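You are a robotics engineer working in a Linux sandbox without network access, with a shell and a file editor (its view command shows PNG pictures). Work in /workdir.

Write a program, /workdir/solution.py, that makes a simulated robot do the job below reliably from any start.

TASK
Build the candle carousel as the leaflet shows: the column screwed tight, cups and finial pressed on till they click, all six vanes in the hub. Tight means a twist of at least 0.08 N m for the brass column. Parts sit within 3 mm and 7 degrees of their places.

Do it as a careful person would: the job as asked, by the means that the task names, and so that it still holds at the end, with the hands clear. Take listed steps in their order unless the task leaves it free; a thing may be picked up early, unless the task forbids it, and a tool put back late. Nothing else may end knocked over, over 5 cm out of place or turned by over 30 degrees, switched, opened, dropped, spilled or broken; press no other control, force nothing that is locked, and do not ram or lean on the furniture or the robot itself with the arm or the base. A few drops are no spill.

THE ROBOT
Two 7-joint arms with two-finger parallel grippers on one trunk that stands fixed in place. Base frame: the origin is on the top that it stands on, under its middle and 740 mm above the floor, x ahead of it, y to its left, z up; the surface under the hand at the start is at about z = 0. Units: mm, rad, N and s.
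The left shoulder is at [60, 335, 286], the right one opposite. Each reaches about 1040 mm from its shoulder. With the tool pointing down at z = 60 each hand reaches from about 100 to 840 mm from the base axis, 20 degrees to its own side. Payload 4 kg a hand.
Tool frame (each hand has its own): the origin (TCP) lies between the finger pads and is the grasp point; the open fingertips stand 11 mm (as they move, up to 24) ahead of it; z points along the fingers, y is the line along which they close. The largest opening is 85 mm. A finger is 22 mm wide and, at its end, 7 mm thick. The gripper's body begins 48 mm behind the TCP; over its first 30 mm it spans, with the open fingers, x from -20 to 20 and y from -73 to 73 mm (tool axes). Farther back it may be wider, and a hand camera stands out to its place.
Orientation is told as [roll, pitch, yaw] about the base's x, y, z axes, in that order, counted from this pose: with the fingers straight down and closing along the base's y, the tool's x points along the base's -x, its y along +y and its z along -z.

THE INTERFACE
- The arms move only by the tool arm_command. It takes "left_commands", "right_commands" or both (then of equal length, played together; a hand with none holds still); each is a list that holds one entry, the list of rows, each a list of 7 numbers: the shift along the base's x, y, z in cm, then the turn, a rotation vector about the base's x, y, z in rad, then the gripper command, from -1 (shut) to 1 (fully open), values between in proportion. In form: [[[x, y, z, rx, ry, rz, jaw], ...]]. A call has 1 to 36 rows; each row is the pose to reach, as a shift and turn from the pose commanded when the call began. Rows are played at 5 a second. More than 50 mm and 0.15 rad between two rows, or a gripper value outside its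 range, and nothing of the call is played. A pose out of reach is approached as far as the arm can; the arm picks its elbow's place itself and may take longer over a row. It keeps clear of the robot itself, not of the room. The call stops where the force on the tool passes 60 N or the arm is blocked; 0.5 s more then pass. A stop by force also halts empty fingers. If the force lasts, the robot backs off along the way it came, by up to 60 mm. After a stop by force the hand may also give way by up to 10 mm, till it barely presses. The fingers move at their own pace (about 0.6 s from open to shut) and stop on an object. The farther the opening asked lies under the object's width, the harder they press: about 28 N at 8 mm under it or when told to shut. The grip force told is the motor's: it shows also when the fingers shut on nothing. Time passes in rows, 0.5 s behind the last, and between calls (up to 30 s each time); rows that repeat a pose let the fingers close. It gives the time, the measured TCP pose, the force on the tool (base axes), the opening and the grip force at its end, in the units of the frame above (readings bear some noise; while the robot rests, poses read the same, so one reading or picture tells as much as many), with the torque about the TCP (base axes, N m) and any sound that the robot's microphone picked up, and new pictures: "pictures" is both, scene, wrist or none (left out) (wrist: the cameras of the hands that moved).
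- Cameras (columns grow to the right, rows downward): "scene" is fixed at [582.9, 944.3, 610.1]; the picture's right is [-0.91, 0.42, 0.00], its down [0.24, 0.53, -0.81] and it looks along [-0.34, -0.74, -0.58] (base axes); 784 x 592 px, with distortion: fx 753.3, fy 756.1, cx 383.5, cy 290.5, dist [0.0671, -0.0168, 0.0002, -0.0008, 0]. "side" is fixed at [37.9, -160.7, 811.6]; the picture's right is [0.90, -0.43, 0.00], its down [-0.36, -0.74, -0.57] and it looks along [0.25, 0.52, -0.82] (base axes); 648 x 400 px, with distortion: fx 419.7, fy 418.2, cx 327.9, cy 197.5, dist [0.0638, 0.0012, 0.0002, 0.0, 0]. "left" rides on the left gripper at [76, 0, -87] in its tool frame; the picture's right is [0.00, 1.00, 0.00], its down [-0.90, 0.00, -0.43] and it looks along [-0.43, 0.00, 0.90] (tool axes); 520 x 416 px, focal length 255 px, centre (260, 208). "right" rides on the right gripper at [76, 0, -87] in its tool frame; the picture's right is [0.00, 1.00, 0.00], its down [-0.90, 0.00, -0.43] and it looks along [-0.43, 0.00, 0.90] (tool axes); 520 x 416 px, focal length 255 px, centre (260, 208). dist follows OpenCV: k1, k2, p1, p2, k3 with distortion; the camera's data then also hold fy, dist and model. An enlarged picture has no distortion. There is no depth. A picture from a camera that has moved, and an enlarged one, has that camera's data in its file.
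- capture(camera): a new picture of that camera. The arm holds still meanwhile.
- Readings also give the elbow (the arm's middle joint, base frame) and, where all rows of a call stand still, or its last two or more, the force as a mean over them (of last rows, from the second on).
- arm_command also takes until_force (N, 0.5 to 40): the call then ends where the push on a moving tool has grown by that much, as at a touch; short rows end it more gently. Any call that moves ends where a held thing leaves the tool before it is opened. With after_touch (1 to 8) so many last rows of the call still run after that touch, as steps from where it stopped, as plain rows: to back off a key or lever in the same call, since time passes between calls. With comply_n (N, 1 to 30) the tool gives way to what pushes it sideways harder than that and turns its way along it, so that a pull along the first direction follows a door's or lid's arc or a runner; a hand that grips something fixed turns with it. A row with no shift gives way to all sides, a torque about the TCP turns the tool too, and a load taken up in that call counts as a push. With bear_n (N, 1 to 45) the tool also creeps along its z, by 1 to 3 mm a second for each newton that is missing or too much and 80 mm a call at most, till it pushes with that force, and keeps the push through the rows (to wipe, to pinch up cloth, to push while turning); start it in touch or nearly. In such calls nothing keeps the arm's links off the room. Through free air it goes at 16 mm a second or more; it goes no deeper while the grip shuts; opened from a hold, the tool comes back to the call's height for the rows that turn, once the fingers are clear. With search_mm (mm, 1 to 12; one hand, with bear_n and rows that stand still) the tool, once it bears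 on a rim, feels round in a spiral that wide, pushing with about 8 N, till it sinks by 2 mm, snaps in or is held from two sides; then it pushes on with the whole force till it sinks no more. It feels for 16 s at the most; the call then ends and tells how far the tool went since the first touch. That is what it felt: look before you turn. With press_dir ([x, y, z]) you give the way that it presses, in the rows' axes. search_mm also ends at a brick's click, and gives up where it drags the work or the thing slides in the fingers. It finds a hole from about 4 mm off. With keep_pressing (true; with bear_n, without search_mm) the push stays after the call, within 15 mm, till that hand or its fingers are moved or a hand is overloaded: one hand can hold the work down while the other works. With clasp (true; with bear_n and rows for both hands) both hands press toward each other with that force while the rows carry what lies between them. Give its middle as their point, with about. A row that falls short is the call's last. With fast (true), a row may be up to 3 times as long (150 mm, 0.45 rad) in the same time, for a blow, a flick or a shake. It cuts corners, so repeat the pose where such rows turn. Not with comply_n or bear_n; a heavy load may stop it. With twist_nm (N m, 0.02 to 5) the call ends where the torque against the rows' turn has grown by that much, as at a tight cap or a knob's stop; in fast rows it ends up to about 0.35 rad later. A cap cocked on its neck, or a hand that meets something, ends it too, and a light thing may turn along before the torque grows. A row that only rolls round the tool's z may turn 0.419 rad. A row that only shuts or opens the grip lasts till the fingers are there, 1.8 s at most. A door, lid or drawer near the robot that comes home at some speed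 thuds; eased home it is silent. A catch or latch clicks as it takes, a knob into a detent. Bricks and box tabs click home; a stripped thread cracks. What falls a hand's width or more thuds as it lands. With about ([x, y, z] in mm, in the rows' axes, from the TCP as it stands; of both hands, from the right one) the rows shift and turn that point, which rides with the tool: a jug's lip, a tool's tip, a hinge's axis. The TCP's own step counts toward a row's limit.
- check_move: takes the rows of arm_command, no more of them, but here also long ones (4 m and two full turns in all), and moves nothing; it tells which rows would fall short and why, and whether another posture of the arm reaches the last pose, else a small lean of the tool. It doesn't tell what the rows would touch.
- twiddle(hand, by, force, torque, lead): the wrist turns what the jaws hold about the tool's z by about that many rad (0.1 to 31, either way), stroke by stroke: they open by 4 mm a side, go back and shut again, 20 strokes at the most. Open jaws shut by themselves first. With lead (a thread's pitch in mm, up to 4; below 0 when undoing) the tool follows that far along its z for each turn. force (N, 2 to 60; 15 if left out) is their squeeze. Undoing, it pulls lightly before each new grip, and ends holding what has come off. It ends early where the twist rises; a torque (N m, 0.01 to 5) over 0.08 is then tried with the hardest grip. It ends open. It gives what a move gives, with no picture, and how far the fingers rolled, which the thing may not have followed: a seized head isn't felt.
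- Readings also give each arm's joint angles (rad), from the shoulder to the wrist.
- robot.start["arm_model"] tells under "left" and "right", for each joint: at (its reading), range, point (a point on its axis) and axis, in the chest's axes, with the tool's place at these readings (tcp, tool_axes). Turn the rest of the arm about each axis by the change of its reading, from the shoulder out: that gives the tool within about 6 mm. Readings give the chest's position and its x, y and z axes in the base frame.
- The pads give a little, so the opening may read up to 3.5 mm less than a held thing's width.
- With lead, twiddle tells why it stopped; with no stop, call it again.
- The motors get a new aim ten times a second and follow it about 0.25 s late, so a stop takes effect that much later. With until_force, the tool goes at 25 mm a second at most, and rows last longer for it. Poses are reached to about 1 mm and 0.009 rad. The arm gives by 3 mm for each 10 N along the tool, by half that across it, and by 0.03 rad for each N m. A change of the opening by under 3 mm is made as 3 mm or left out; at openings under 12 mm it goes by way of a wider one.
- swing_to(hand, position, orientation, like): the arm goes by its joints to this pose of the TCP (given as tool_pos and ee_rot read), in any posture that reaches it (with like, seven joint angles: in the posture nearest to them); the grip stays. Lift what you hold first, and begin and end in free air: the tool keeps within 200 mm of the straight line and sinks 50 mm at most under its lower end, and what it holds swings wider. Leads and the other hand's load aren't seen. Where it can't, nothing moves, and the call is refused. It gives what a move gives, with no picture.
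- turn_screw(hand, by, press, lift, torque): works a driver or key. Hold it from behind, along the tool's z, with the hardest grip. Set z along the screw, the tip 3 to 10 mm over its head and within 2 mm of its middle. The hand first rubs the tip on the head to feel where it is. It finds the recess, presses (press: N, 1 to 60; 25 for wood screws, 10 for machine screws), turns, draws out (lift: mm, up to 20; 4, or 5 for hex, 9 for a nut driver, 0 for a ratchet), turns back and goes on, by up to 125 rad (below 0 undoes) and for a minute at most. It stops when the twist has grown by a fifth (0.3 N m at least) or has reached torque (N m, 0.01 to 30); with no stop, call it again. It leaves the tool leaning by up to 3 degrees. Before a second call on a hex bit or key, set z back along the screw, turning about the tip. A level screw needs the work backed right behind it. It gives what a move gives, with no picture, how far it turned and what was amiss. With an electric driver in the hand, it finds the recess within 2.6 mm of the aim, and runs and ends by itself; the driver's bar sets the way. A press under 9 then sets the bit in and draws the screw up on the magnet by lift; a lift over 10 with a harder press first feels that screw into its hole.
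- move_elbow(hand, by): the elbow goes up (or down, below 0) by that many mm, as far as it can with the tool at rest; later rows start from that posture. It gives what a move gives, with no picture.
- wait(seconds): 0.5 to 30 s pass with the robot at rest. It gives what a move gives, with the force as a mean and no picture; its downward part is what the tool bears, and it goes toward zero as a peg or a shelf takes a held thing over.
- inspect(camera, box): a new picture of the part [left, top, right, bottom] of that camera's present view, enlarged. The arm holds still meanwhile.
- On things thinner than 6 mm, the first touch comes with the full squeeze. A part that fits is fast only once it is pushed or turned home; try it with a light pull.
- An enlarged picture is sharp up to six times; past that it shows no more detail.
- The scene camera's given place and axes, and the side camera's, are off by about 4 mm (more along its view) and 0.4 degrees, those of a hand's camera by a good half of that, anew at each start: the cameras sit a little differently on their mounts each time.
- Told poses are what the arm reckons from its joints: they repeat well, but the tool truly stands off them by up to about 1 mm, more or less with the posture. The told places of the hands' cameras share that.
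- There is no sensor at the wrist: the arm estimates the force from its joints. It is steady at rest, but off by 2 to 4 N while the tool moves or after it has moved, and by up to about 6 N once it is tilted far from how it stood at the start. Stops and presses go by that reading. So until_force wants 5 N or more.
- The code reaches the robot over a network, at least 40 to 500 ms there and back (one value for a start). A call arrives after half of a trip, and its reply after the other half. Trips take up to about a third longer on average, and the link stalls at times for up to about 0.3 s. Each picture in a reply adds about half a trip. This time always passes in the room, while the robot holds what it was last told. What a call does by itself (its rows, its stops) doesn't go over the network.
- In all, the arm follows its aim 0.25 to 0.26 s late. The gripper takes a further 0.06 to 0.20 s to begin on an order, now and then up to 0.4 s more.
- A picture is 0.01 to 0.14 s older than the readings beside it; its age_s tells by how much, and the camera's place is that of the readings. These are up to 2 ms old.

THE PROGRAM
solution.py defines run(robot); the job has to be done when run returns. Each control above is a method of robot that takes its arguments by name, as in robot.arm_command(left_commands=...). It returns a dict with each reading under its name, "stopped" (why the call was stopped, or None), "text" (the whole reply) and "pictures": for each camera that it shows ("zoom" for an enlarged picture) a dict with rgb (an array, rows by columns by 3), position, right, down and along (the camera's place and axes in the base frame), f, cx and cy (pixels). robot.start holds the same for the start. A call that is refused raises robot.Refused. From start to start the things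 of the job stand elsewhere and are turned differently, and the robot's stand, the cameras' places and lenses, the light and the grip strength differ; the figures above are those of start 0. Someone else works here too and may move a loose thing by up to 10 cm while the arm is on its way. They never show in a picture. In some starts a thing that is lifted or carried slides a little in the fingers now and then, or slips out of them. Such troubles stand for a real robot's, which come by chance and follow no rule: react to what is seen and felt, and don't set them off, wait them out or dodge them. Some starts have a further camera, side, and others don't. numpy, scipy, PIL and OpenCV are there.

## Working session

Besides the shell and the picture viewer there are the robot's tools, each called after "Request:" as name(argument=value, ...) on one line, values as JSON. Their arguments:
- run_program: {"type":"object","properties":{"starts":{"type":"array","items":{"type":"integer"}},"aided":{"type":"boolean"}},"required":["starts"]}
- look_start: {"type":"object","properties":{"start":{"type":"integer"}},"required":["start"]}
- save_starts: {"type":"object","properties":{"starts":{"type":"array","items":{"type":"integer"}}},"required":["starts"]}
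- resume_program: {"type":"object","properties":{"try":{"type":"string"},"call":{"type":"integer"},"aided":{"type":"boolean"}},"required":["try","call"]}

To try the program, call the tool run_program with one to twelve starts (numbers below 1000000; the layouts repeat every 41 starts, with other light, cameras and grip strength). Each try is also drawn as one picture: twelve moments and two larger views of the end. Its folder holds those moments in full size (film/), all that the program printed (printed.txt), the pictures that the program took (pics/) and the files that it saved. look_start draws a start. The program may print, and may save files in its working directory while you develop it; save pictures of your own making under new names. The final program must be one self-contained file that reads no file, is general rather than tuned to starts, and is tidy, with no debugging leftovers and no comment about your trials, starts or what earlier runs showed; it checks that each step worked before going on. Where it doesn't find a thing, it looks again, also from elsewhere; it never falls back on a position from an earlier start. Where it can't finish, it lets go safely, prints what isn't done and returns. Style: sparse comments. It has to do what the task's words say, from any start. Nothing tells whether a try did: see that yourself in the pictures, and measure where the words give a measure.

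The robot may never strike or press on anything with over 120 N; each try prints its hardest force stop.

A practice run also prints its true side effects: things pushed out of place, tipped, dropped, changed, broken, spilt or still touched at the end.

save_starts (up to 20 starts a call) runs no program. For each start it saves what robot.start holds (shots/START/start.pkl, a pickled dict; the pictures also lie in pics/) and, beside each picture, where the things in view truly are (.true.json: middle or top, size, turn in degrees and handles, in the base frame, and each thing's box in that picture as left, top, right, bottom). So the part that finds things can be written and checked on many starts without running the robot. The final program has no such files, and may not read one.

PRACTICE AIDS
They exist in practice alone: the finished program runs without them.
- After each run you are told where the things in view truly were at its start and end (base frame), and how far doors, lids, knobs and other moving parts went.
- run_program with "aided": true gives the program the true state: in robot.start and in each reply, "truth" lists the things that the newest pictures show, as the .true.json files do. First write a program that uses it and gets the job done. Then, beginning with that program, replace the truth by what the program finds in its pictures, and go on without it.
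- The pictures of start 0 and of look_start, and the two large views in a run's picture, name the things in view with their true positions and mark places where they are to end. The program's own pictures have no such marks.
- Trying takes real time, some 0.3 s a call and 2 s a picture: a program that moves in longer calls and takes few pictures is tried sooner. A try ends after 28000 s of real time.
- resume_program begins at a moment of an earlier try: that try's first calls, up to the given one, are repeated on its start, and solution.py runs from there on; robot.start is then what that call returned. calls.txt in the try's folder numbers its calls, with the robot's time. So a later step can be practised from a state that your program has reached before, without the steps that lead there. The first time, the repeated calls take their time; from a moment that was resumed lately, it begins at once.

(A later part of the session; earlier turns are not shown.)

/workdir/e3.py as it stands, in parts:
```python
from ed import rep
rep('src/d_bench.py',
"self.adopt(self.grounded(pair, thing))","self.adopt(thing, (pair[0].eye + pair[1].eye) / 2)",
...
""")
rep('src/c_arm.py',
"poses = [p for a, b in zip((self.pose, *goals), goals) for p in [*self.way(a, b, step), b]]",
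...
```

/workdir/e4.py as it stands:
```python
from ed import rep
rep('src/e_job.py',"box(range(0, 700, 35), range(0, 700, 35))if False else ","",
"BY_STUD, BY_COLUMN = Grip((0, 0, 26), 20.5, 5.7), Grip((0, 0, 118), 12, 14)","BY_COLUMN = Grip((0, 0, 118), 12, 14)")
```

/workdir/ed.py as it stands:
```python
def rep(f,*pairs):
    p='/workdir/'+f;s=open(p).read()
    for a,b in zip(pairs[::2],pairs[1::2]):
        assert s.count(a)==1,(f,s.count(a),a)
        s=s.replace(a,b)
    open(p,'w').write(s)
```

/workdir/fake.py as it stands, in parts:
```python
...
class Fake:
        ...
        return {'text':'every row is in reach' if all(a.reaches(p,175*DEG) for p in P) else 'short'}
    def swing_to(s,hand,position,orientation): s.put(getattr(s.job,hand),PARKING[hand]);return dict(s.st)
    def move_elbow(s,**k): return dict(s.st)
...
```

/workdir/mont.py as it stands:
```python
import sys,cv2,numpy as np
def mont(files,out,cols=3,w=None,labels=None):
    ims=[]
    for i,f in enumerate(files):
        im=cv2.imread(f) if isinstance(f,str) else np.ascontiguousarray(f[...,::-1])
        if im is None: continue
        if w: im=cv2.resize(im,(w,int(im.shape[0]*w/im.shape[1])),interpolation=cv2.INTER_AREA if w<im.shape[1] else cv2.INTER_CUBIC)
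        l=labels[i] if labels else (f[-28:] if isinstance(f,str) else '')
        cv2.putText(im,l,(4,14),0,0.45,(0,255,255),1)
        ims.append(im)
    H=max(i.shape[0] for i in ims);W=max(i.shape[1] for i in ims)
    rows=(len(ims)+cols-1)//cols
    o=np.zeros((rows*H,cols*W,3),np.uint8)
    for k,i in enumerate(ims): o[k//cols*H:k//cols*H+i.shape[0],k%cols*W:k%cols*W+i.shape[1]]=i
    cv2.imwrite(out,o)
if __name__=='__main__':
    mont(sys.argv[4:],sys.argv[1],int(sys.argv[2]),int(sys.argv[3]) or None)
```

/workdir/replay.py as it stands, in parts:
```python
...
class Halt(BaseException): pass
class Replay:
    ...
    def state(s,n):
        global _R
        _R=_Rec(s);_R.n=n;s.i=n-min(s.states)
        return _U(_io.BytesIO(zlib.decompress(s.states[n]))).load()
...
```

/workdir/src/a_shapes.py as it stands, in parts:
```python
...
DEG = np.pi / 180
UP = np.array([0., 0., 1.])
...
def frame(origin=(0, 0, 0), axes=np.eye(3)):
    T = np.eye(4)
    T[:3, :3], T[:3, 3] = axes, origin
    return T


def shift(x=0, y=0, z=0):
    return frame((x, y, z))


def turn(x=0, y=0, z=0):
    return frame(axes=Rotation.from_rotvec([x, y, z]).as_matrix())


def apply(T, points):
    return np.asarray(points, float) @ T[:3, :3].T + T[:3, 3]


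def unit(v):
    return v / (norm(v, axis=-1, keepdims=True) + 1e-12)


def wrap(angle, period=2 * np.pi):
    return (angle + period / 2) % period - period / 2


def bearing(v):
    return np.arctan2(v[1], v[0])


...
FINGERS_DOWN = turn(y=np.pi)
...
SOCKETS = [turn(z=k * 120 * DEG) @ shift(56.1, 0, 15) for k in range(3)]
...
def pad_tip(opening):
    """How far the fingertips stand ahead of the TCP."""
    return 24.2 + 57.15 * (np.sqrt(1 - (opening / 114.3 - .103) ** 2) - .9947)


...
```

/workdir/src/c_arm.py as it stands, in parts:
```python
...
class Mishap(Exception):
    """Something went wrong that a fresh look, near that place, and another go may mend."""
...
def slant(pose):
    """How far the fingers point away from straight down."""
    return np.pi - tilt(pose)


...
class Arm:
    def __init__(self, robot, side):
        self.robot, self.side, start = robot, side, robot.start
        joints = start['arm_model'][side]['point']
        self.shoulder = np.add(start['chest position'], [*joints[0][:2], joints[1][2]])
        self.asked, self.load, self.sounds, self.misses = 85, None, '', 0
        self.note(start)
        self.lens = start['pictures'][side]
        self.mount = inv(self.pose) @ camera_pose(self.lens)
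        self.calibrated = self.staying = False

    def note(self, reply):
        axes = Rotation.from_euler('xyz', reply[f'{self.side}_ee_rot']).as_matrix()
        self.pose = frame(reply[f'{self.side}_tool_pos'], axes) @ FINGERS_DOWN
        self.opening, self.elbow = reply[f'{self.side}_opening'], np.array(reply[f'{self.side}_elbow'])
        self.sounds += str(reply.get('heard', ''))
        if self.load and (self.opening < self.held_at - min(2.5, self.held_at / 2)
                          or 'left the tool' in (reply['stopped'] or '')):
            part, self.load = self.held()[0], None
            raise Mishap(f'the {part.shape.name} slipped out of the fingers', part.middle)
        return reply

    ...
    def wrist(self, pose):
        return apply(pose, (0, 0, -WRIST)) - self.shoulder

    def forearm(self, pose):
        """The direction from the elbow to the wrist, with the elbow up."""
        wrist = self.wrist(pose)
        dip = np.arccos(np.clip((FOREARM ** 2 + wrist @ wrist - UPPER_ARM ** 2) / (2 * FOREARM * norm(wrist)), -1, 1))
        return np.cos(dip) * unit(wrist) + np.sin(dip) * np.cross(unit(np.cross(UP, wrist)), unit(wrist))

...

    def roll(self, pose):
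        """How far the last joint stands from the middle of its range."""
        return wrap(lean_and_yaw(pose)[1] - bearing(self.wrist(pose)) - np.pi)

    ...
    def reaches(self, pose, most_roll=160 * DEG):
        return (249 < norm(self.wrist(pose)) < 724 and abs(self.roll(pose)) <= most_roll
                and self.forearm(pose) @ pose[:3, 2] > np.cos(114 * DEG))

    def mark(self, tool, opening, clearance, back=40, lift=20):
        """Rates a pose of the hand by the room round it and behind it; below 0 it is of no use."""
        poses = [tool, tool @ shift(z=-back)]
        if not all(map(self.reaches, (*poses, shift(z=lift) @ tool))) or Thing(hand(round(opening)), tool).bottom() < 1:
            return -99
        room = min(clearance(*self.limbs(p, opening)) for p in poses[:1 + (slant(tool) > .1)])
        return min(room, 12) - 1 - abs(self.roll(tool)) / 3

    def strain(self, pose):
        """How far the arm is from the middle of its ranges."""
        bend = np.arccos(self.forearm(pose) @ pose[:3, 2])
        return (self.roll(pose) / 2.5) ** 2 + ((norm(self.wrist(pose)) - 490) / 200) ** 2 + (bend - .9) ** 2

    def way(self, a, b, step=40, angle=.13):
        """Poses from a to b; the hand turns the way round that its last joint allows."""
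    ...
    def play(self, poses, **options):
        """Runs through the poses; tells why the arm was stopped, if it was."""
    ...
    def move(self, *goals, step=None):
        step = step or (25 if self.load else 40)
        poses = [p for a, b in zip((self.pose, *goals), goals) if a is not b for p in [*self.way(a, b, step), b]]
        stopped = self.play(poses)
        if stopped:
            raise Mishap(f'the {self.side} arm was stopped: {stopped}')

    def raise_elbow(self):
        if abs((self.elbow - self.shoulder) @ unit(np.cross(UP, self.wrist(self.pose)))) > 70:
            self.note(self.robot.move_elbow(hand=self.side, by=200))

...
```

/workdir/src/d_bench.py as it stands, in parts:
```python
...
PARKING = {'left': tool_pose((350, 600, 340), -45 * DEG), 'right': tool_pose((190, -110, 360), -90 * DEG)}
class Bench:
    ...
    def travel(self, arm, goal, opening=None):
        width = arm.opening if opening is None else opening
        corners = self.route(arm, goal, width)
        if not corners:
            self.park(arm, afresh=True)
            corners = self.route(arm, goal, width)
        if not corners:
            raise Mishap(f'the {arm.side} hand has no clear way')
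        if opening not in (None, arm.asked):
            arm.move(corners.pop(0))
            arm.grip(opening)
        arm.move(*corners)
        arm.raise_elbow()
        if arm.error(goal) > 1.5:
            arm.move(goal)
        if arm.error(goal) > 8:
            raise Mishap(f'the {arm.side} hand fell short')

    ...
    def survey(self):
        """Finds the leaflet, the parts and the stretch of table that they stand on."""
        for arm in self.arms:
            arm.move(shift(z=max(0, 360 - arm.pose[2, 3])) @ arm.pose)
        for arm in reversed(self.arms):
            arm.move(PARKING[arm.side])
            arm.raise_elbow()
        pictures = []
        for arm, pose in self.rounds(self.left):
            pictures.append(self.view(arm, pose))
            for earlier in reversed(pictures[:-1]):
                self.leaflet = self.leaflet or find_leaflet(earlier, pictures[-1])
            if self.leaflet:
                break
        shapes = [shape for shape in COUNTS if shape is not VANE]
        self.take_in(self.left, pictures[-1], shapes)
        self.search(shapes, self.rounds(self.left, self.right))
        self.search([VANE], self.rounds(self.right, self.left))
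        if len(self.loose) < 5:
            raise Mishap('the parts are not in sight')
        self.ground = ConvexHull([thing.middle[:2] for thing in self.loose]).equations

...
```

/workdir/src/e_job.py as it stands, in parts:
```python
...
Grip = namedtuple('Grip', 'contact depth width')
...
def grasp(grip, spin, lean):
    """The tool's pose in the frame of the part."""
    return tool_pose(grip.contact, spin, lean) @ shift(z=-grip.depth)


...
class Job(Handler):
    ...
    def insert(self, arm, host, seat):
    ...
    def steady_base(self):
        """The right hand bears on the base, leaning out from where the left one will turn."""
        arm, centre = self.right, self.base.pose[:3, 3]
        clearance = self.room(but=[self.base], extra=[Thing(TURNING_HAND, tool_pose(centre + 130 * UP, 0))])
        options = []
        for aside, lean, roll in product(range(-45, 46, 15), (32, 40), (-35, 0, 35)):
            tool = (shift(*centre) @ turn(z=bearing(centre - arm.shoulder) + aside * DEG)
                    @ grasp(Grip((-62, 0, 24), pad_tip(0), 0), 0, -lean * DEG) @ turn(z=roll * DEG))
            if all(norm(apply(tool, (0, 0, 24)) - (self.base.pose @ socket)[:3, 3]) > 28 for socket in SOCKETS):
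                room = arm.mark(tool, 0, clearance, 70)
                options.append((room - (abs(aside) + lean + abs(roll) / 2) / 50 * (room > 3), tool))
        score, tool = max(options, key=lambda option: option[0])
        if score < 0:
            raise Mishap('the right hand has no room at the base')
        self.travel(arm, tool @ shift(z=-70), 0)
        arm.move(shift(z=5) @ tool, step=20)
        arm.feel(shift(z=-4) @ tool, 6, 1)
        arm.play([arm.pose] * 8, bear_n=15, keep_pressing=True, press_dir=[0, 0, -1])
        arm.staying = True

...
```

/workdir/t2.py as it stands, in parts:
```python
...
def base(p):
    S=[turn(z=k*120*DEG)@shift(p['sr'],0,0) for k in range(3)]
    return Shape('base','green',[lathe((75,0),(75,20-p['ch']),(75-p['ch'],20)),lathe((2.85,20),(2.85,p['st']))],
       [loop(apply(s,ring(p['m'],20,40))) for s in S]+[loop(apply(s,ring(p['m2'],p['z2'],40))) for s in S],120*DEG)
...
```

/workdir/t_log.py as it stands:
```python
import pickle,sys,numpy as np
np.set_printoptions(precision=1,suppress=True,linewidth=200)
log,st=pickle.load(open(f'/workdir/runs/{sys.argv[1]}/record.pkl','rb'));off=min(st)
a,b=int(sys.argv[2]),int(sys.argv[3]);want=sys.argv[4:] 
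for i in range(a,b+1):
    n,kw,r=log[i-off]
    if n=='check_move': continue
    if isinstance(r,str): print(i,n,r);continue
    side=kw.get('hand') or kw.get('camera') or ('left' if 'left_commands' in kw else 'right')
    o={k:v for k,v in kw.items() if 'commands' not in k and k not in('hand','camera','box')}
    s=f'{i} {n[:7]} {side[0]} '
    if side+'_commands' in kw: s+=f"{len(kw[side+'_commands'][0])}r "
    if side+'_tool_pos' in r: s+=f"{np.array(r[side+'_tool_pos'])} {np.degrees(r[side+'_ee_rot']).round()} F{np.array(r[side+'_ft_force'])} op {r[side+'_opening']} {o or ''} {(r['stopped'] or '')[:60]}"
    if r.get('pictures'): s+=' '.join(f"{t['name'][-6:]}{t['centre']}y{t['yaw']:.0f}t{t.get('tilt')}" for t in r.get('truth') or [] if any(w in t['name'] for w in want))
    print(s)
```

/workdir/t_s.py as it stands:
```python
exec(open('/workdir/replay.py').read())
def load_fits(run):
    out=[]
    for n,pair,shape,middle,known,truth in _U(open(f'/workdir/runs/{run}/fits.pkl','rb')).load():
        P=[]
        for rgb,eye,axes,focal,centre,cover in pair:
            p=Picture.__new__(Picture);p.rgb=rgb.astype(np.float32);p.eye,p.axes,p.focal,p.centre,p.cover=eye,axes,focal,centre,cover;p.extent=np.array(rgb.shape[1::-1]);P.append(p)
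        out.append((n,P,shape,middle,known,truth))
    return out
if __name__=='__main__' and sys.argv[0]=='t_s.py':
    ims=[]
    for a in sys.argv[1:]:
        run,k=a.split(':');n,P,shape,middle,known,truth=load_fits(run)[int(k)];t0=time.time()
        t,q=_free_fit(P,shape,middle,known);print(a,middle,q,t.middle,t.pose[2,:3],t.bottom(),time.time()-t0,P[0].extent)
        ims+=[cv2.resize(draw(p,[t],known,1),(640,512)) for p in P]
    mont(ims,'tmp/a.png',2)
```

```bash
cd /workdir; awk '/PRESS finial/{f=1} f' runs/020_start15/log.txt | grep -v "heard\|confirm base\|confirm hub\|move_elbow\|advance\|check_move" | cut -c1-170 | sed 's/the force on the tool changed.*/touch/'
```

```text
[361 632s] PRESS finial
[374 648s] PICK right vane [ 63.5 240.9   8. ] tilt 2 lean 22 yaw -45
[378 653s]   confirm vane 0.82 at [ 90.9 214.   24.1] err [ 1.9 -1.   0.1] tilt 2.0/2 yaw -45/-45.0
[390 669s] stopped arm_command stopped in row 5 (right hand): the held thing left the tool; the commanded pose is now the
[390 669s] MISHAP the vane slipped out of the fingers
[391 669s]   view right [143.6 160.2 255. ]
[399 682s]   reject vane 0.30 at [ 77.6 220.   24.1] err [10.6 -1.  -0.9] tilt 2.0/103 yaw -90/-93.0
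[401 682s]   view right [214.7 230.9 254.8]
[405 686s]   STRAY vane 0.53 bottom 1.2 up [-0.3 -0.9 -0.2] at [ 68.2 220.6  27.1] err [ 1.2 -0.4  2.1] tilt 102.0/103 yaw -94/-93.0
[408 686s] PICK right vane [ 24.3 202.1   8. ] tilt 2 lean 2 yaw -45
[415 704s]   confirm vane 0.74 at [ 50.9 173.9  24.1] err [ 1.9 -1.1 -0.9] tilt 2.0/2 yaw -48/-48.0
[429 724s]   load vane 0.59 moved [ 0. -0.  0.] at [358.5 204.1 203.1] err [ 1.5 -0.9 -0.9] tilt 0.7/0 yaw -85/-85.0 op 4.0
[436 737s]   feel off [ 0.3 -0.2  0.4]
[439 739s]   confirm vane 0.64 at [328.2 200.8 160.8] err [ 1.2 -0.2  2.8] tilt 0.7/5 yaw -84/-84.0
[441 739s] PICK right vane [-15.  163.2   8. ] tilt 2 lean 2 yaw 135
[446 748s]   confirm vane 0.79 at [ 12.3 137.1  24.1] err [0.3 0.1 0.1] tilt 2.0/2 yaw -45/-45.0
[457 764s]   load vane 0.72 moved [-0.1  0.1 -0.1] at [286.2 307.8 204.6] err [ 1.2 -0.2 -0.4] tilt 1.1/1 yaw 95/95.0 op 4.0
[461 773s]   feel off [ 0.4 -0.2  0.1]
[464 776s]   confirm vane 0.59 at [318.  309.4 164.2] err [ 1.  -2.6  1.2] tilt 2.6/0 yaw 96/95.0
[466 776s] PICK right vane [179.9 123.8   8. ] tilt 2 lean 2 yaw 135
[471 785s]   confirm vane 0.78 at [206.9  98.3  24.1] err [0.9 0.3 0.1] tilt 2.0/2 yaw -45/-45.0
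[485 802s]   load vane 0.65 moved [-1.8 -0.1 -0.3] at [359.8 203.6 200.1] err [ 0.8 -0.4 -0.9] tilt 6.5/5 yaw -24/-24.0 op 4.0
[492 815s] stopped arm_command stopped in row 15 (right hand): touch
[492 815s]   feel off [ 0.1 -0.2  3.9]
[496 822s]   confirm vane 0.65 at [372.9 232.8 163.5] err [ 0.9 -0.2  4.5] tilt 3.1/5 yaw -25/-25.0
[498 822s] PICK right vane [140.9  84.9   8. ] tilt 2 lean 2 yaw 135
[503 828s]   confirm vane 0.78 at [168.1  59.6  24.1] err [1.1 0.6 0.1] tilt 2.0/2 yaw -45/-45.0
[513 840s] DROP vane at [168.3 101.6 104.9]
[514 842s] MISHAP the vane slipped out of the fingers
[514 842s] LOOK_OVER
[521 851s]   view right [173.  144.4 255. ]
[525 854s]   reject vane 0.30 at [179.7  97.7  24.1] err [-26.3 -17.3  13.1] tilt 2.0/133 yaw 30/51.0
[527 854s]   view right [244.1  72.8 255. ]
[531 857s]   STRAY vane 0.69 bottom 0.6 up [ 0.   0.7 -0.7] at [207.1 114.   12.2] err [ 1.1 -1.   1.2] tilt 131.9/133 yaw 50/51.0
[533 857s] PICK right vane [101.7  45.8   8. ] tilt 2 lean 2 yaw -45
[537 866s]   confirm vane 0.80 at [129.3  19.6  24.1] err [ 1.3 -0.4  0.1] tilt 2.0/2 yaw -45/-45.0
[547 881s]   load vane 0.61 moved [-0.   0.6 -0. ] at [258.8 248.9 204.7] err [0.8 0.9 0.7] tilt 1.8/2 yaw 155/155.0 op 4.0
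[551 890s] stopped arm_command stopped in row 15 (right hand): touch
[551 890s]   feel off [-0.   0.4  3.3]
[555 898s]   confirm vane 0.81 at [273.1 281.8 163.6] err [ 1.1 -0.2  0.6] tilt 0.8/1 yaw 153/153.0
[555 898s] RESCUE vane
[558 903s] PICK left vane [173.9  94.1  23.2] tilt 132 lean 0 yaw 50
[563 915s]   confirm vane 0.78 at [205.5 116.3  11.8] err [-0.5  1.3  0.8] tilt 132.1/133 yaw 50/51.0
[572 929s] stopped arm_command stopped in row 7 (left hand): touch
[572 929s]   feel off [-0.3  0.3  1.5]
[575 933s] MISHAP the vane slipped out of the fingers
[575 933s] LOOK_OVER
[585 949s]   view right [170.  150.8 255. ]
[591 954s]   view right [240.8  80.2 254.1]
[595 956s]   STRAY vane 0.58 bottom 1.0 up [-0.   0.7 -0.7] at [306.8 -45.4  12.6] err [ 1.8 -2.4  1.6] tilt 134.3/133 yaw -123/-123.0
[595 956s] RESCUE vane
[598 962s] PICK right vane [337.4 -22.   23.9] tilt 134 lean 7 yaw -123
[602 968s]   confirm vane 0.78 at [305.5 -44.   11.6] err [ 0.5 -1.   0.6] tilt 133.9/133 yaw -123/-123.0
[606 975s]   feel off [0.3 0.3 0.2]
[609 979s]   got 34.4
[609 979s] HAND_OVER   
[624 1003s]   MEET 0.72 [431.3 286.2 293.6] slants 67 66 shifted [-1.6 -1.2  1.1] at [407.  254.8 281.5] err [-1.  -1.2  0.5] tilt 66.5/67 yaw -165/-165.0
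[627 1006s] MISHAP the fingers did not get the vane
[627 1006s] PUT_ASIDE 
[630 1013s] PUT vane [175.  245.   16.9] tilt 134 drop 0.0 lean 0
[632 1021s] MISHAP the vane slipped out of the fingers
[632 1021s] LOOK_OVER
[639 1027s]   view right [206.6 213.7 255. ]
[648 1036s]   view right [206.6 314.4 255.2]
[652 1040s]   view right [206.6 277.3 255. ]
[659 1044s]   view right [306.5 277.4 255.1]
[663 1048s]   STRAY vane 0.66 bottom -2.1 up [ 0.   0.7 -0.7] at [258.3 396.5  10.1] err [ 0.3 -0.5 -0.9] tilt 132.2/133 yaw -129/-129.0
[663 1048s] RESCUE vane
[666 1057s] PICK left vane [291.8 416.4  23.1] tilt 132 lean 52 yaw 141
[672 1068s]   confirm vane 0.76 at [257.9 397.   11.5] err [-0.1 -0.   0.5] tilt 132.5/133 yaw -129/-129.0
[683 1082s]   got 11.1
[683 1082s] HAND_OVER   
[699 1110s]   MEET 0.79 [216.2 142.7 237.3] slants 40 40 shifted [ 0.5 -0.5  1.3] at [241.8 119.7 214.2] err [ 0.8 -1.3  0.2] tilt 40.7/41 yaw -72/-71.0
[705 1119s] DROP vane at [256.  169.6 234.7]
[706 1122s] MISHAP the vane slipped out of the fingers
[706 1122s] LOOK_OVER
[712 1127s]   view right [236.6 186.3 255. ]
[718 1131s]   view right [307.3 115.9 255.4]
[722 1134s]   STRAY vane 0.17 bottom -37.0 up [ 0.4 -0.6  0.7] at [298.1 131.5  -8.3] err [ 10.1  10.5 -18.3] tilt 46.2/90 yaw 112/-81.0
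[723 1134s]   view right [300.3 122.6 255. ]
[729 1147s]   view right [229.8 194.3 254.7]
[733 1150s]   STRAY vane 0.38 bottom -14.7 up [-0.1 -1.  -0.1] at [288.3 121.2   7.5] err [ 0.3  0.2 -2.5] tilt 98.2/90 yaw -81/-81.0
[734 1150s]   view right [300.3 186.3 255. ]
[739 1161s]   view right [230.5 115.  255.1]
[743 1163s]   STRAY vane 0.39 bottom -8.6 up [ 0.8 -0.5  0. ] at [284.4 136.8  27.9] err [-3.6 15.8 17.9] tilt 89.1/90 yaw -83/-81.0
[744 1163s]   view right [236.6 122.6 255. ]
[751 1179s]   view right [236.8 222.7 255.4]
[755 1181s]   STRAY vane 0.22 bottom -2.3 up [-0.4 -0.  -0.9] at [291.1 130.1  28.6] err [ 3.1  9.1 18.6] tilt 154.3/90 yaw 100/-81.0
[755 1181s]   view left [290. 450. 360.]
[761 1196s]   view left [375. 535. 360.]
[766 1199s]   view left [304.7 606.3 359.6]
[769 1205s]   view left [330. 470. 330.]
[772 1209s]   view left [480. 480. 330.]
[777 1213s]   view left [408.9 409.5 330. ]
[781 1219s]   STRAY vane 0.25 bottom 117.6 up [0.5 0.1 0.9] at [312.7 334.2 153.6] err [-6.3 22.2 -8.4] tilt 31.1/2 yaw 66/93.0
[781 1219s]   view left [400. 400. 350.]
[787 1231s]   view left [471.2 329.5 350.1]
[791 1237s]   STRAY vane 0.58 bottom -1.2 up [ 0.2 -1.  -0. ] at [284.9 119.3   9.4] err [-3.1 -1.7 -0.6] tilt 90.0/90 yaw -81/-81.0
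[791 1237s] RESCUE vane
[791 1237s] RESCUE vane
[795 1251s] PICK right vane [262.7 152.5   3.1] tilt 90 lean 22 yaw 9
[799 1257s]   confirm vane 0.69 at [287.  120.8  12.2] err [-1.  -0.2  2.2] tilt 89.7/90 yaw -82/-81.0
[803 1264s] stopped arm_command stopped in row 1 (right hand): the held thing left the tool; the commanded pose is now the
[805 1266s] MISHAP the fingers did not get the vane
[805 1266s] LOOK_OVER
[812 1273s]   view right [255.2 152.8 255. ]
[817 1276s]   view right [354.5 152.7 254.9]
[821 1279s]   STRAY vane 0.21 bottom -17.8 up [ 0.3 -0.8  0.5] at [302.7 143.3   3.9] err [10.7  8.3 -6.1] tilt 57.9/90 yaw 112/-80.0
[822 1279s]   view right [318.8  89.1 255. ]
[829 1294s]   view right [248.5 159.9 255.3]
[833 1297s]   STRAY vane 0.58 bottom 1.7 up [ 0.2 -1.   0. ] at [292.8 135.9  12.1] err [0.8 0.9 2.1] tilt 89.9/90 yaw -80/-80.0
[833 1297s] RESCUE vane
[833 1297s] RESCUE vane
[834 1297s] PICK right vane [269.1 168.2   3.1] tilt 90 lean 37 yaw -170
[839 1312s]   confirm vane 0.76 at [292.1 135.   10.1] err [0.1 0.  0.1] tilt 89.8/90 yaw -80/-80.0
[846 1322s] stopped arm_command stopped in row 7 (right hand): touch
[846 1322s]   feel off [-0.2  0.   3.2]
[849 1326s]   got 11.1
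[849 1326s] HAND_OVER   
[852 1334s] stopped arm_command stopped in row 26 (right hand): the arm was blocked (upper arm on something outside); the 
[852 1334s] MISHAP the right arm was stopped: stopped in row 26 (right hand): the arm was blocked (upper arm on something outside); the commanded pose is now the measured
[852 1334s] PUT_ASIDE 
[853 1334s] PUT vane [210.  245.   22.3] tilt 127 drop 0.0 lean 0
[855 1338s] stopped arm_command stopped in row 2 (right hand): the arm was blocked (upper arm on something outside); the c
[855 1338s] MISHAP the right arm was stopped: stopped in row 2 (right hand): the arm was blocked (upper arm on something outside); the commanded pose is now the measured 
[855 1338s] PUT_ASIDE 
[856 1338s] PUT vane [210.  245.   22.3] tilt 127 drop 0.0 lean 0
[858 1342s] stopped arm_command stopped in row 2 (right hand): the arm was blocked (upper arm on something outside); the c
[858 1342s] MISHAP the right arm was stopped: stopped in row 2 (right hand): the arm was blocked (upper arm on something outside); the commanded pose is now the measured 
[858 1342s] END
```

```bash
cd /workdir; python t_log.py 020_start15 568 576 | cut -c1-200; python t_log.py 020_start15 606 633 | cut -c1-200; python t_log.py 020_start15 799 806 | cut -c1-200;  python t_log.py 020_start22 394 404 | cut -c1-200; python t_log.py 020_start22 146 151 | cut -c1-200
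```

```text
568 arm_com l 11r [226.  133.1  24.6] [ 0.  0. 50.] F[-0.4  0.1  0.7] op 46.8 {'until_force': 10} 
569 arm_com l 2r [226.5 131.9  24.7] [ 0.  0. 51.] F[-0.3  0.4  0.8] op 46.8  
570 arm_com l 2r [226.5 131.9  24.7] [ 0.  0. 50.] F[-0.3 -0.2  1.2] op 46.8  
571 arm_com l 2r [226.6 131.8  24.7] [ 0. -0. 50.] F[ 0.7 -1.1  0.6] op 46.8  
572 arm_com l 7r [226.3 132.1  22.7] [ 1. -0. 50.] F[ 0.4 -0.8  1.2] op 46.8 {'until_force': 5} stopped in row 7 (left hand): the force on the tool changed 
573 arm_com l 2r [226.2 132.1  24.9] [ 0. -0. 50.] F[ 1.  -0.8  0.1] op 46.8  
574 arm_com l 1r [229.5 130.4  30.5] [ 1. -0. 50.] F[ 5.5 -0.9 15.3] op 19.9  
575 arm_com l 4r [226.  133.1  47.3] [ 1. -0. 50.] F[1.6 2.4 6.1] op 5.2  
606 arm_com r 7r [289.5 -58.9  22.6] [  -0.    7. -122.] F[0.  1.5 0.2] op 46.8 {'until_force': 5} 
607 arm_com r 2r [289.6 -58.7  24.8] [  -0.    7. -122.] F[-0.6  0.6  0. ] op 46.8  
608 arm_com r 1r [289.7 -58.5  24.9] [  -1.    7. -123.] F[-2.   0.6  0. ] op 34.4  
609 arm_com r 4r [289.7 -58.3  44.9] [  -1.    7. -123.] F[ 0.6 -0.7 -1.5] op 34.4  
612 arm_com r 24r [390.4 239.5 289.7] [ -67.    6. -171.] F[-0.7 -0.6 -2.2] op 33.6  
615 arm_com l 1r [349.8 600.4 340.1] [ -0.   0. -45.] F[ 0.6 -1.1 -0.9] op 17.6  
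616 arm_com l 28r [429.9 315.2 303.9] [  68.   -1. -173.] F[ 0.8 -0.4  1.7] op 17.6  
617 inspect r 
618 inspect l 
619 arm_com l 2r [428.1 313.2 306.2] [  66.   -0. -174.] F[ 1.3 -0.1  1.2] op 17.6  
620 arm_com l 9r [431.1 285.5 293.8] [  66.    0. -174.] F[ 1.  -1.1  2.2] op 17.6 {'until_force': 10} 
621 arm_com l 2r [431.3 285.8 294.6] [  66.    0. -175.] F[-0.2 -1.6  2.2] op 17.6  
622 arm_com l 2r [431.4 286.1 293.7] [  66.    0. -175.] F[ 0.3 -1.9  2.7] op 17.6  
623 arm_com l 2r [431.  286.3 294.7] [  66.    0. -174.] F[ 0.5 -1.7  2.2] op 17.6  
624 arm_com l 2r [431.3 286.2 293.6] [  66.    0. -174.] F[ 0.7 -1.6  1.8] op 17.6  
625 arm_com l 1r [432.2 288.2 292.3] [  66.    0. -174.] F[1.4 2.3 2.1] op 8.8  
626 arm_com l 1r [432.1 287.8 294.6] [  66.    0. -174.] F[0.6 1.4 3.7] op 18.5  
627 arm_com l 2r [428.1 312.6 306.1] [  66.    0. -174.] F[ 1.1 -2.4  1.4] op 18.5  
629 arm_com l 28r [350.6 600.  339.5] [  0.  -0. -45.] F[ 0.4 -0.6  0.9] op 18.5  
632 arm_com r 32r [169.3 226.   49.7] [  0.  -0. -90.] F[-0.3  0.5  1.9] op 2.3  
799 inspect r 
800 arm_com r 2r [253.8 151.5  63.3] [  0. -23.   9.] F[ 0.8  0.5 -1.5] op 22.9  
801 arm_com r 11r [268.3 154.4  29.9] [  0. -23.   9.] F[-1.2  0.2 -1.8] op 22.9 {'until_force': 10} 
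802 arm_com r 2r [268.2 154.4  29.8] [  0. -23.   8.] F[-2.2  0.4 -1.5] op 22.9  
803 arm_com r 1r [268.2 154.5  29.6] [  0. -23.   8.] F[ 0.4  0.3 -1.7] op 0.0  stopped in row 1 (right hand): the held thing left the tool;
804 arm_com r 1r [268.2 154.4  29.6] [  0. -23.   8.] F[ 0.4  0.4 -1.7] op 22.9  
805 arm_com r 2r [254.2 152.6  63.7] [  0. -23.   8.] F[-0.7 -1.5 -2.6] op 22.9  
394 arm_com l 2r [501.4 470.5  69.2] [   0.   -0. -160.] F[1.1 0.6 0.5] op 36.3  
395 arm_com l 12r [501.  469.9  27.2] [   0.   -0. -160.] F[1.3 0.2 0.5] op 36.3 {'until_force': 10} 
396 arm_com l 2r [501.1 469.9  27.5] [   0.   -0. -160.] F[1.5 0.3 0.6] op 36.3  
397 arm_com l 2r [500.6 469.   26.6] [  -0.    0. -160.] F[1.9 0.9 0.8] op 36.3  
398 arm_com l 2r [502.  470.2  26.5] [   0.   -0. -160.] F[ 0.7 -0.1 -0.2] op 36.3  
399 arm_com l 2r [501.  469.6  27.6] [   0.   -0. -160.] F[ 0.8 -0.5 -0.6] op 36.3  
400 arm_com l 1r [500.7 469.7  27.4] [   0.    0. -160.] F[ 1.1 -0.8  0. ] op 19.5  
401 arm_com l 4r [500.6 469.8  47.6] [   0.    0. -160.] F[ 2.  -1.1 -1.2] op 19.5  
403 arm_com l 15r [324.9 253.  231.9] [  0.   0. 165.] F[ 2.4 -0.1 -0.3] op 14.8  
146 arm_com l 2r [247.6 412.2  33.9] [   0.  -10. -160.] F[ 2.3 -0.6  0.2] op 44.1  
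147 arm_com l 1r [247.5 412.1  33.9] [   0.  -10. -160.] F[ 2.2 -0.8  0.6] op 26.9  
148 arm_com l 4r [247.8 411.8  53.8] [   0.  -10. -160.] F[ 1.7 -0.6 -0.9] op 26.9  
150 arm_com l 28r [254.9 369.3  81.1] [  2.  -6. 169.] F[ 0.8  0.3 -0.7] op 0.0  stopped in row 5 (left hand): the held thing left the tool; 
```

```bash
cd /workdir
cat > t_e.py <<'E'
exec(open('/workdir/replay.py').read())
out=[]
for d in sorted(glob.glob('/workdir/runs/019*')+glob.glob('/workdir/runs/02*')):
    try: log,st=pickle.load(open(d+'/record.pkl','rb'))
    except: continue
    if 'arm_model' not in log[0][2]: continue
    class Rb: start=log[0][2]
    A={s:Arm(Rb,s) for s in('left','right')}
    for i,(n,kw,r) in enumerate(log[1:],1):
        if isinstance(r,str) or 'left_tool_pos' not in r: continue
        for s,a in A.items():
            dev=lambda:(a.elbow-a.shoulder)@unit(np.cross(UP,a.wrist(a.pose)))
            if n=='arm_command' and s+'_commands' in kw:
                rows=kw[s+'_commands'][0];P=[shift(*np.array(q[:3])*10+a.pose[:3,3])@turn(*q[3:6])@frame(axes=a.pose[:3,:3]) for q in rows]
                b=min(np.arccos(a.forearm(p)@p[:3,2]) for p in P);d0=dev();tn=norm(rows[-1][3:6]);a.note({**r,'stopped':None})
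                out.append((d[-11:],i,s,len(rows),b,tn,d0,dev(),a.elbow[0]-a.elbow[1],norm(a.wrist(a.pose))))
            else: a.note({**r,'stopped':None})
R=[o for o in out if o[2]=='right']
for o in sorted(R,key=lambda o:-o[8])[:16]: print(o[:4],np.round(o[4:],2))
print()
for lo,hi in((0,.3),(.3,.5),(.5,.7),(.7,.9),(.9,3)):
    v=np.array([[abs(o[7]-o[6]),abs(o[7]-o[6])/o[3]] for o in out if lo<=o[4]<hi and o[3]>3])
    print(lo,hi,len(v),np.percentile(v,[50,90,100],axis=0).T)
E
python t_e.py
```

```text
('020_start15', 852, 'right', 31) [   0.3    1.6   53.7 -169.2  610.2  472.6]
('/020_start9', 188, 'right', 28) [   0.3    3.   -25.5 -181.4  609.1  338. ]
('/020_start9', 165, 'right', 28) [   0.3    3.   -24.  -181.   608.8  334.5]
('/020_start9', 139, 'right', 28) [   0.3    3.   -32.8 -178.8  608.1  337.1]
('020_start15', 855, 'right', 36) [   0.6    1.9 -169.2 -165.3  605.2  470.9]
('020_start15', 858, 'right', 34) [   0.6    1.9 -165.3 -163.1  599.1  470.6]
('/020_start9', 117, 'right', 28) [   0.3    3.   -31.7 -172.1  598.   338.2]
('/020_start9', 92, 'right', 28) [   0.3    3.   -17.8 -170.3  594.   336. ]
('020_start15', 612, 'right', 24) [  0.3   1.3  -5.2 -36.8 482.  477.8]
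('020_start15', 179, 'right', 14) [  1.    1.2  61.4 -24.7 444.  461.4]
('020_start15', 376, 'right', 1) [  1.5   0.  -23.7 -23.7 442.  462.1]
('020_start15', 757, 'right', 20) [  1.3   2.4 -25.  -18.1 435.  461.3]
('020_start15', 797, 'right', 1) [  1.5   0.  -17.6 -17.6 434.1 461.6]
('/020_start4', 501, 'right', 14) [  1.2   1.6  13.2 -17.7 434.1 460.5]
('/020_start4', 526, 'right', 1) [  1.5   0.  -17.6 -17.6 434.  460.7]
('019_start15', 197, 'right', 14) [  1.    0.2  19.  -16.3 433.1 461.2]

0 0.3 80 [[ 13.1 141.4 157. ]
 [  1.2   5.5  15.7]]
0.3 0.5 226 [[  3.9  49.9 222.9]
 [  0.7   3.   15.8]]
0.5 0.7 290 [[  7.3  75.1 138. ]
 [  0.8   4.8  12.4]]
0.7 0.9 216 [[  5.   78.6 139.4]
 [  0.7   4.4  15.1]]
0.9 3 420 [[  6.2  58.5 303.4]
 [  0.8   4.6  25.3]]
```

```bash
cd /workdir; cat > /tmp/e.py <<'E'
import sys; sys.path.insert(0,'/workdir')
from ed import rep
rep('src/c_arm.py',
"""        if self.load and (self.opening < self.held_at - min(2.5, self.held_at / 2)
                          or 'left the tool' in (reply['stopped'] or '')):
""","""        if self.load and (self.opening < self.held_at / 3 or 'left the tool' in (reply['stopped'] or '')):
""",
"""    def roll(self, pose):
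""","""    def bend(self, pose):
        \"\"\"By how much the wrist bends, and to which side; 0 is the usual side, toward the shoulder.\"\"\"
        forearm, side = self.forearm(pose), unit(np.cross(UP, self.wrist(pose)))
        return np.arccos(forearm @ pose[:3, 2]), bearing([np.cross(side, forearm) @ pose[:3, 2], side @ pose[:3, 2]])

    def roll(self, pose):
""",
"""                and self.forearm(pose) @ pose[:3, 2] > np.cos(114 * DEG))
""","""                and self.bend(pose)[0] < 114 * DEG)
""",
"""        bend = np.arccos(self.forearm(pose) @ pose[:3, 2])
        return (self.roll(pose) / 2.5) ** 2 + ((norm(self.wrist(pose)) - 490) / 200) ** 2 + (bend - .9) ** 2
""","""        bend, side = self.bend(pose)
        return norm([self.roll(pose) / 2.5, (norm(self.wrist(pose)) - 490) / 200, bend - .9, side / 1.6]) ** 2
""",
"""        step = step or (25 if self.load else 40)
        poses = [p for a, b in zip((self.pose, *goals), goals) if a is not b for p in [*self.way(a, b, step), b]]
        stopped = self.play(poses)
        if stopped:
            raise Mishap(f'the {self.side} arm was stopped: {stopped}')
""","""        \"\"\"Goes through the goals. Where the wrist changes sides the elbow swings out, so it is raised on the way.\"\"\"
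        step = step or (25 if self.load else 40)
        poses = [p for a, b in zip((self.pose, *goals), goals) if a is not b for p in [*self.way(a, b, step), b]]
        while poses:
            swing = abs(wrap(np.diff([self.bend(pose)[1] for pose in (self.pose, *poses)]))).cumsum()
            count = max(2, np.searchsorted(swing, .7))
            stopped, poses = self.play(poses[:count]), poses[count:]
            if stopped or poses:
                self.raise_elbow()
            if stopped:
                raise Mishap(f'the {self.side} arm was stopped: {stopped}')
""")
rep('src/e_job.py',"product(range(-45, 46, 15), (32, 40), (-35, 0, 35))","product(range(-60, 46, 15), (32, 40), (-35, 0, 35))",
"room - (abs(aside) + lean + abs(roll) / 2) / 50 * (room > 3), tool))","room - min(3, arm.strain(tool) + (lean + abs(roll) / 2) / 100) * (room > 3), tool))")
E
python /tmp/e.py; cat > /tmp/t.py <<'E'
exec(open('/workdir/replay.py').read())
for d in sorted(glob.glob('/workdir/runs/019*')+glob.glob('/workdir/runs/020*')):
    R=Replay(d);k=[int(l[1:].split()[0]) for l in open(d+'/log.txt') if 'TIGHTEN' in l][0];job=R.state(k)
    old=[r for n,kw,r in R.log if kw.get('keep_pressing')][0];arm=job.right;p0=arm.pose;arm.note(old);po=arm.pose;arm.pose=p0
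    def tr(a,g,o): raise Halt(g)
    job.travel=tr
    try: job.steady_base()
    except Halt as h: g=h.args[0]@shift(z=70)
    print(d[-11:],'old',np.degrees(arm.bend(po)).round(),np.round(old['right_joint angles'],1)[4:],'new',np.degrees(arm.bend(g)).round(),g[:3,3],f'slant {slant(g)/DEG:.0f} roll {arm.roll(g)/DEG:.0f}',arm.wrist(g)+arm.shoulder,np.degrees([arm.bend(p) for p in arm.way(p0,g@shift(z=-70))[::5]]).round().tolist())
print(R.start['arm_model']['right']['range'])
E
python /tmp/t.py
```

```text
019_start15 old [  26. -141.] [-0.4 -0.4  2.4] new [  26. -140.] [253.7 215.   42.5] slant 40 roll 119 [135.2  55.2 279.6] [[79.0, -0.0], [55.0, -4.0], [30.0, -15.0], [14.0, -78.0]]
019_start31 old [  28. -180.] [-0.3 -0.5 -2.1] new [  30. -102.] [219.8 225.3  42.5] slant 40 roll 96 [ 67.6  97.2 279.6] [[79.0, -1.0], [56.0, -8.0], [35.0, -28.0], [27.0, -70.0]]
/019_start4 old [  26. -180.] [-0.3 -0.5 -2.2] new [ 29. -99.] [269.5 223.6  42.5] slant 40 roll 97 [107.6 108.  279.6] [[79.0, -1.0], [55.0, -10.0], [34.0, -32.0], [28.0, -74.0]]
/019_start6 old [  27. -180.] [-0.2 -0.5 -2.2] new [  26. -141.] [270.9 205.1  42.5] slant 40 roll 119 [147.   49.4 279.6] [[80.0, -0.0], [56.0, -4.0], [31.0, -15.0], [14.0, -77.0]]
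020_start15 old [  26. -180.] [-0.4 -0.5 -2.1] new [  26. -140.] [253.9 215.3  42.5] slant 40 roll 120 [135.4  55.5 279.6] [[79.0, 0.0], [55.0, -3.0], [30.0, -15.0], [13.0, -77.0]]
020_start22 old [  28. -179.] [-0.2 -0.5 -2.3] new [ 27. 142.] [311.7 176.   42.5] slant 40 roll -119 [279.1 -20.2 279.6] [[81.0, 1.0], [64.0, 4.0], [46.0, 10.0], [28.0, 23.0], [15.0, 69.0], [22.0, 127.0]]
/020_start4 old [  25. -180.] [-0.3 -0.5 -2.2] new [  29. -100.] [268.9 223.6  42.5] slant 40 roll 97 [107.  107.8 279.6] [[79.0, -1.0], [55.0, -9.0], [34.0, -31.0], [28.0, -74.0]]
/020_start9 old [ 32. 146.] [-2.5  0.6 -0.2] new [ 47. -46.] [206.9 229.8  44.5] slant 32 roll 97 [ 44.8 204.5 307. ] [[80.0, -1.0], [63.0, -11.0], [53.0, -24.0], [52.0, -37.0]]
[[-3.05433, 3.05433], [-2.19911, 2.19911], [-3.05433, 3.05433], [0.03491, 2.53073], [-3.05433, 3.05433], [-2.04204, 2.04204], [-3.05433, 3.05433]]
```

```bash
cd /workdir; cat > /tmp/e.py <<'E'
import sys; sys.path.insert(0,'/workdir')
from ed import rep
rep('src/e_job.py',"""        for aside, lean, roll in product(range(-60, 46, 15), (32, 40), (-35, 0, 35)):
            tool = (shift(*centre) @ turn(z=bearing(centre - arm.shoulder) + aside * DEG)
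                    @ grasp(Grip((-62, 0, 24), pad_tip(0), 0), 0, -lean * DEG) @ turn(z=roll * DEG))
            if all(norm(apply(tool, (0, 0, 24)) - (self.base.pose @ socket)[:3, 3]) > 28 for socket in SOCKETS):
                room = arm.mark(tool, 0, clearance, 70)
                options.append((room - min(3, arm.strain(tool) + (lean + abs(roll) / 2) / 100) * (room > 3), tool))
""","""        for aside, lean, roll in product(range(-40, 41, 5), (32, 40, 46), (-35, 0, 35)):
            spot = centre + apply(turn(z=bearing(centre - arm.shoulder) + aside * DEG), (-62, 0, 24))
            tool = grasp(Grip(spot, pad_tip(0), 0), bearing(spot - arm.shoulder), -lean * DEG) @ turn(z=roll * DEG)
            if all(norm(spot - (self.base.pose @ socket)[:3, 3]) > 28 for socket in SOCKETS):
                room = arm.mark(tool, 0, clearance, 70)
                options.append((room - (abs(aside) + lean + abs(roll) / 2) / 50 * (room > 3), tool))
""")
rep('src/c_arm.py',"""        self.sounds += str(reply.get('heard', ''))
""","""        self.joints = list(reply[f'{self.side}_joint angles'])
        self.sounds += str(reply.get('heard', ''))
""","""        self.lens = start['pictures'][side]
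""","""        self.lens, self.home = start['pictures'][side], self.joints
""")
rep('src/d_bench.py',"""                raise Mishap(f'the {arm.side} hand has no clear way')
            angles = Rotation.from_matrix((goal @ FINGERS_DOWN)[:3, :3]).as_euler('xyz')
            arm.note(arm.robot.swing_to(hand=arm.side, position=goal[:3, 3].tolist(), orientation=angles.tolist()))
""","""                raise Mishap(f'the {arm.side} hand has no clear way')
        if not corners or arm.joints[5] * arm.home[5] < 0:
            angles = Rotation.from_matrix((goal @ FINGERS_DOWN)[:3, :3]).as_euler('xyz').tolist()
            arm.note(arm.robot.swing_to(hand=arm.side, position=goal[:3, 3].tolist(), orientation=angles, like=arm.home))
""","""            arm.move(PARKING[arm.side])
            arm.raise_elbow()
""","""            arm.move(PARKING[arm.side])
            arm.raise_elbow()
            arm.home = arm.joints
""")
rep('fake.py',"def swing_to(s,hand,position,orientation)","def swing_to(s,hand,position,orientation,like)")
E
python /tmp/e.py; python /tmp/t.py | cut -c1-200; python - <<'E'
exec(open('/workdir/t_s.py').read().split("if __name__")[0])
import glob
for d in sorted(glob.glob('/workdir/runs/020*')):
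    print(d,[(k,f[0]) for k,f in enumerate(load_fits(d.split('/')[-1]))])
E
python t_s.py 020_start15:4 020_start15:5 020_start15:6 020_start15:10
```

```text
019_start15 old [  26. -141.] [-0.4 -0.4  2.4] new [ 25. 180.] [266.6 207.3  42.5] slant 40 roll -145 [195.2  21.6 279.6] [[80.0, 0.0], [64.0, 1.0], [45.0, 2.0], [25.0, 3.0], [5.0, 12.0], [15.0, 179.0
019_start31 old [  28. -180.] [-0.3 -0.5 -2.1] new [ 27. 180.] [252.7 202.3  42.5] slant 40 roll -145 [185.   15.3 279.6] [[81.0, 0.0], [64.0, 2.0], [45.0, 3.0], [25.0, 4.0], [5.0, 15.0], [16.0, 179.0
/019_start4 old [  26. -180.] [-0.3 -0.5 -2.2] new [ 25. 180.] [300.5 198.1  42.5] slant 40 roll -145 [218.   17.  279.6] [[81.0, 0.0], [65.0, 1.0], [47.0, 1.0], [28.0, 2.0], [8.0, 5.0], [11.0, 178.0]
/019_start6 old [  27. -180.] [-0.2 -0.5 -2.2] new [  26. -180.] [288.2 194.7  42.5] slant 40 roll -145 [208.8  12.2 279.6] [[81.0, 0.0], [64.0, 1.0], [46.0, 2.0], [26.0, 3.0], [5.0, 9.0], [15.0, 179.
020_start15 old [  26. -180.] [-0.4 -0.5 -2.1] new [ 25. 180.] [271.6 205.5  42.5] slant 40 roll -145 [198.5  20.4 279.6] [[81.0, 1.0], [64.0, 2.0], [45.0, 2.0], [26.0, 4.0], [5.0, 12.0], [15.0, 179.0
020_start22 old [  28. -179.] [-0.2 -0.5 -2.3] new [ 27. 180.] [292.3 181.9  42.5] slant 40 roll -145 [210.1   0.8 279.6] [[81.0, 0.0], [64.0, 1.0], [47.0, 1.0], [28.0, 2.0], [7.0, 6.0], [13.0, 178.0]
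/020_start4 old [  25. -180.] [-0.3 -0.5 -2.2] new [  25. -180.] [299.9 198.1  42.5] slant 40 roll -145 [217.6  16.9 279.6] [[81.0, 1.0], [65.0, 1.0], [47.0, 2.0], [28.0, 2.0], [9.0, 6.0], [11.0, 178.
/020_start9 old [ 32. 146.] [-2.5  0.6 -0.2] new [ 31. 180.] [278.7 165.3  42.5] slant 40 roll 145 [198.3 -16.7 279.6] [[80.0, 1.0], [58.0, 1.0], [33.0, 2.0], [6.0, 9.0], [22.0, 179.0]]
[[-3.05433, 3.05433], [-2.19911, 2.19911], [-3.05433, 3.05433], [0.03491, 2.53073], [-3.05433, 3.05433], [-2.04204, 2.04204], [-3.05433, 3.05433]]
/workdir/runs/020_start15 [(0, 405), (1, 531), (2, 595), (3, 663), (4, 722), (5, 733), (6, 743), (7, 755), (8, 781), (9, 791), (10, 821), (11, 833)]
/workdir/runs/020_start22 [(0, 415)]
/workdir/runs/020_start4 [(0, 423), (1, 435), (2, 519), (3, 555)]
/workdir/runs/020_start9 []
020_start15:4 [290.4 141.4   2.6] 0.16903337364568477 [298.1 131.4  -8.4] [ 0.4 -0.6  0.7] -37.020530381700816 5.35387110710144 [520 416]
020_start15:5 [288.5 135.   -2. ] 0.37517362292657436 [288.3 121.3   7.5] [-0.1 -1.  -0.1] -14.650679573958604 5.523906946182251 [520 416]
020_start15:6 [280.8 150.1  20.1] 0.3925616894168236 [284.4 136.9  27.9] [ 0.8 -0.5  0. ] -8.57832485840428 5.8471293449401855 [520 416]
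020_start15:10 [294.5 153.6   4. ] 0.21402153583181763 [302.7 143.2   3.9] [ 0.3 -0.8  0.5] -17.764472216659936 5.813277244567871 [520 416]
```

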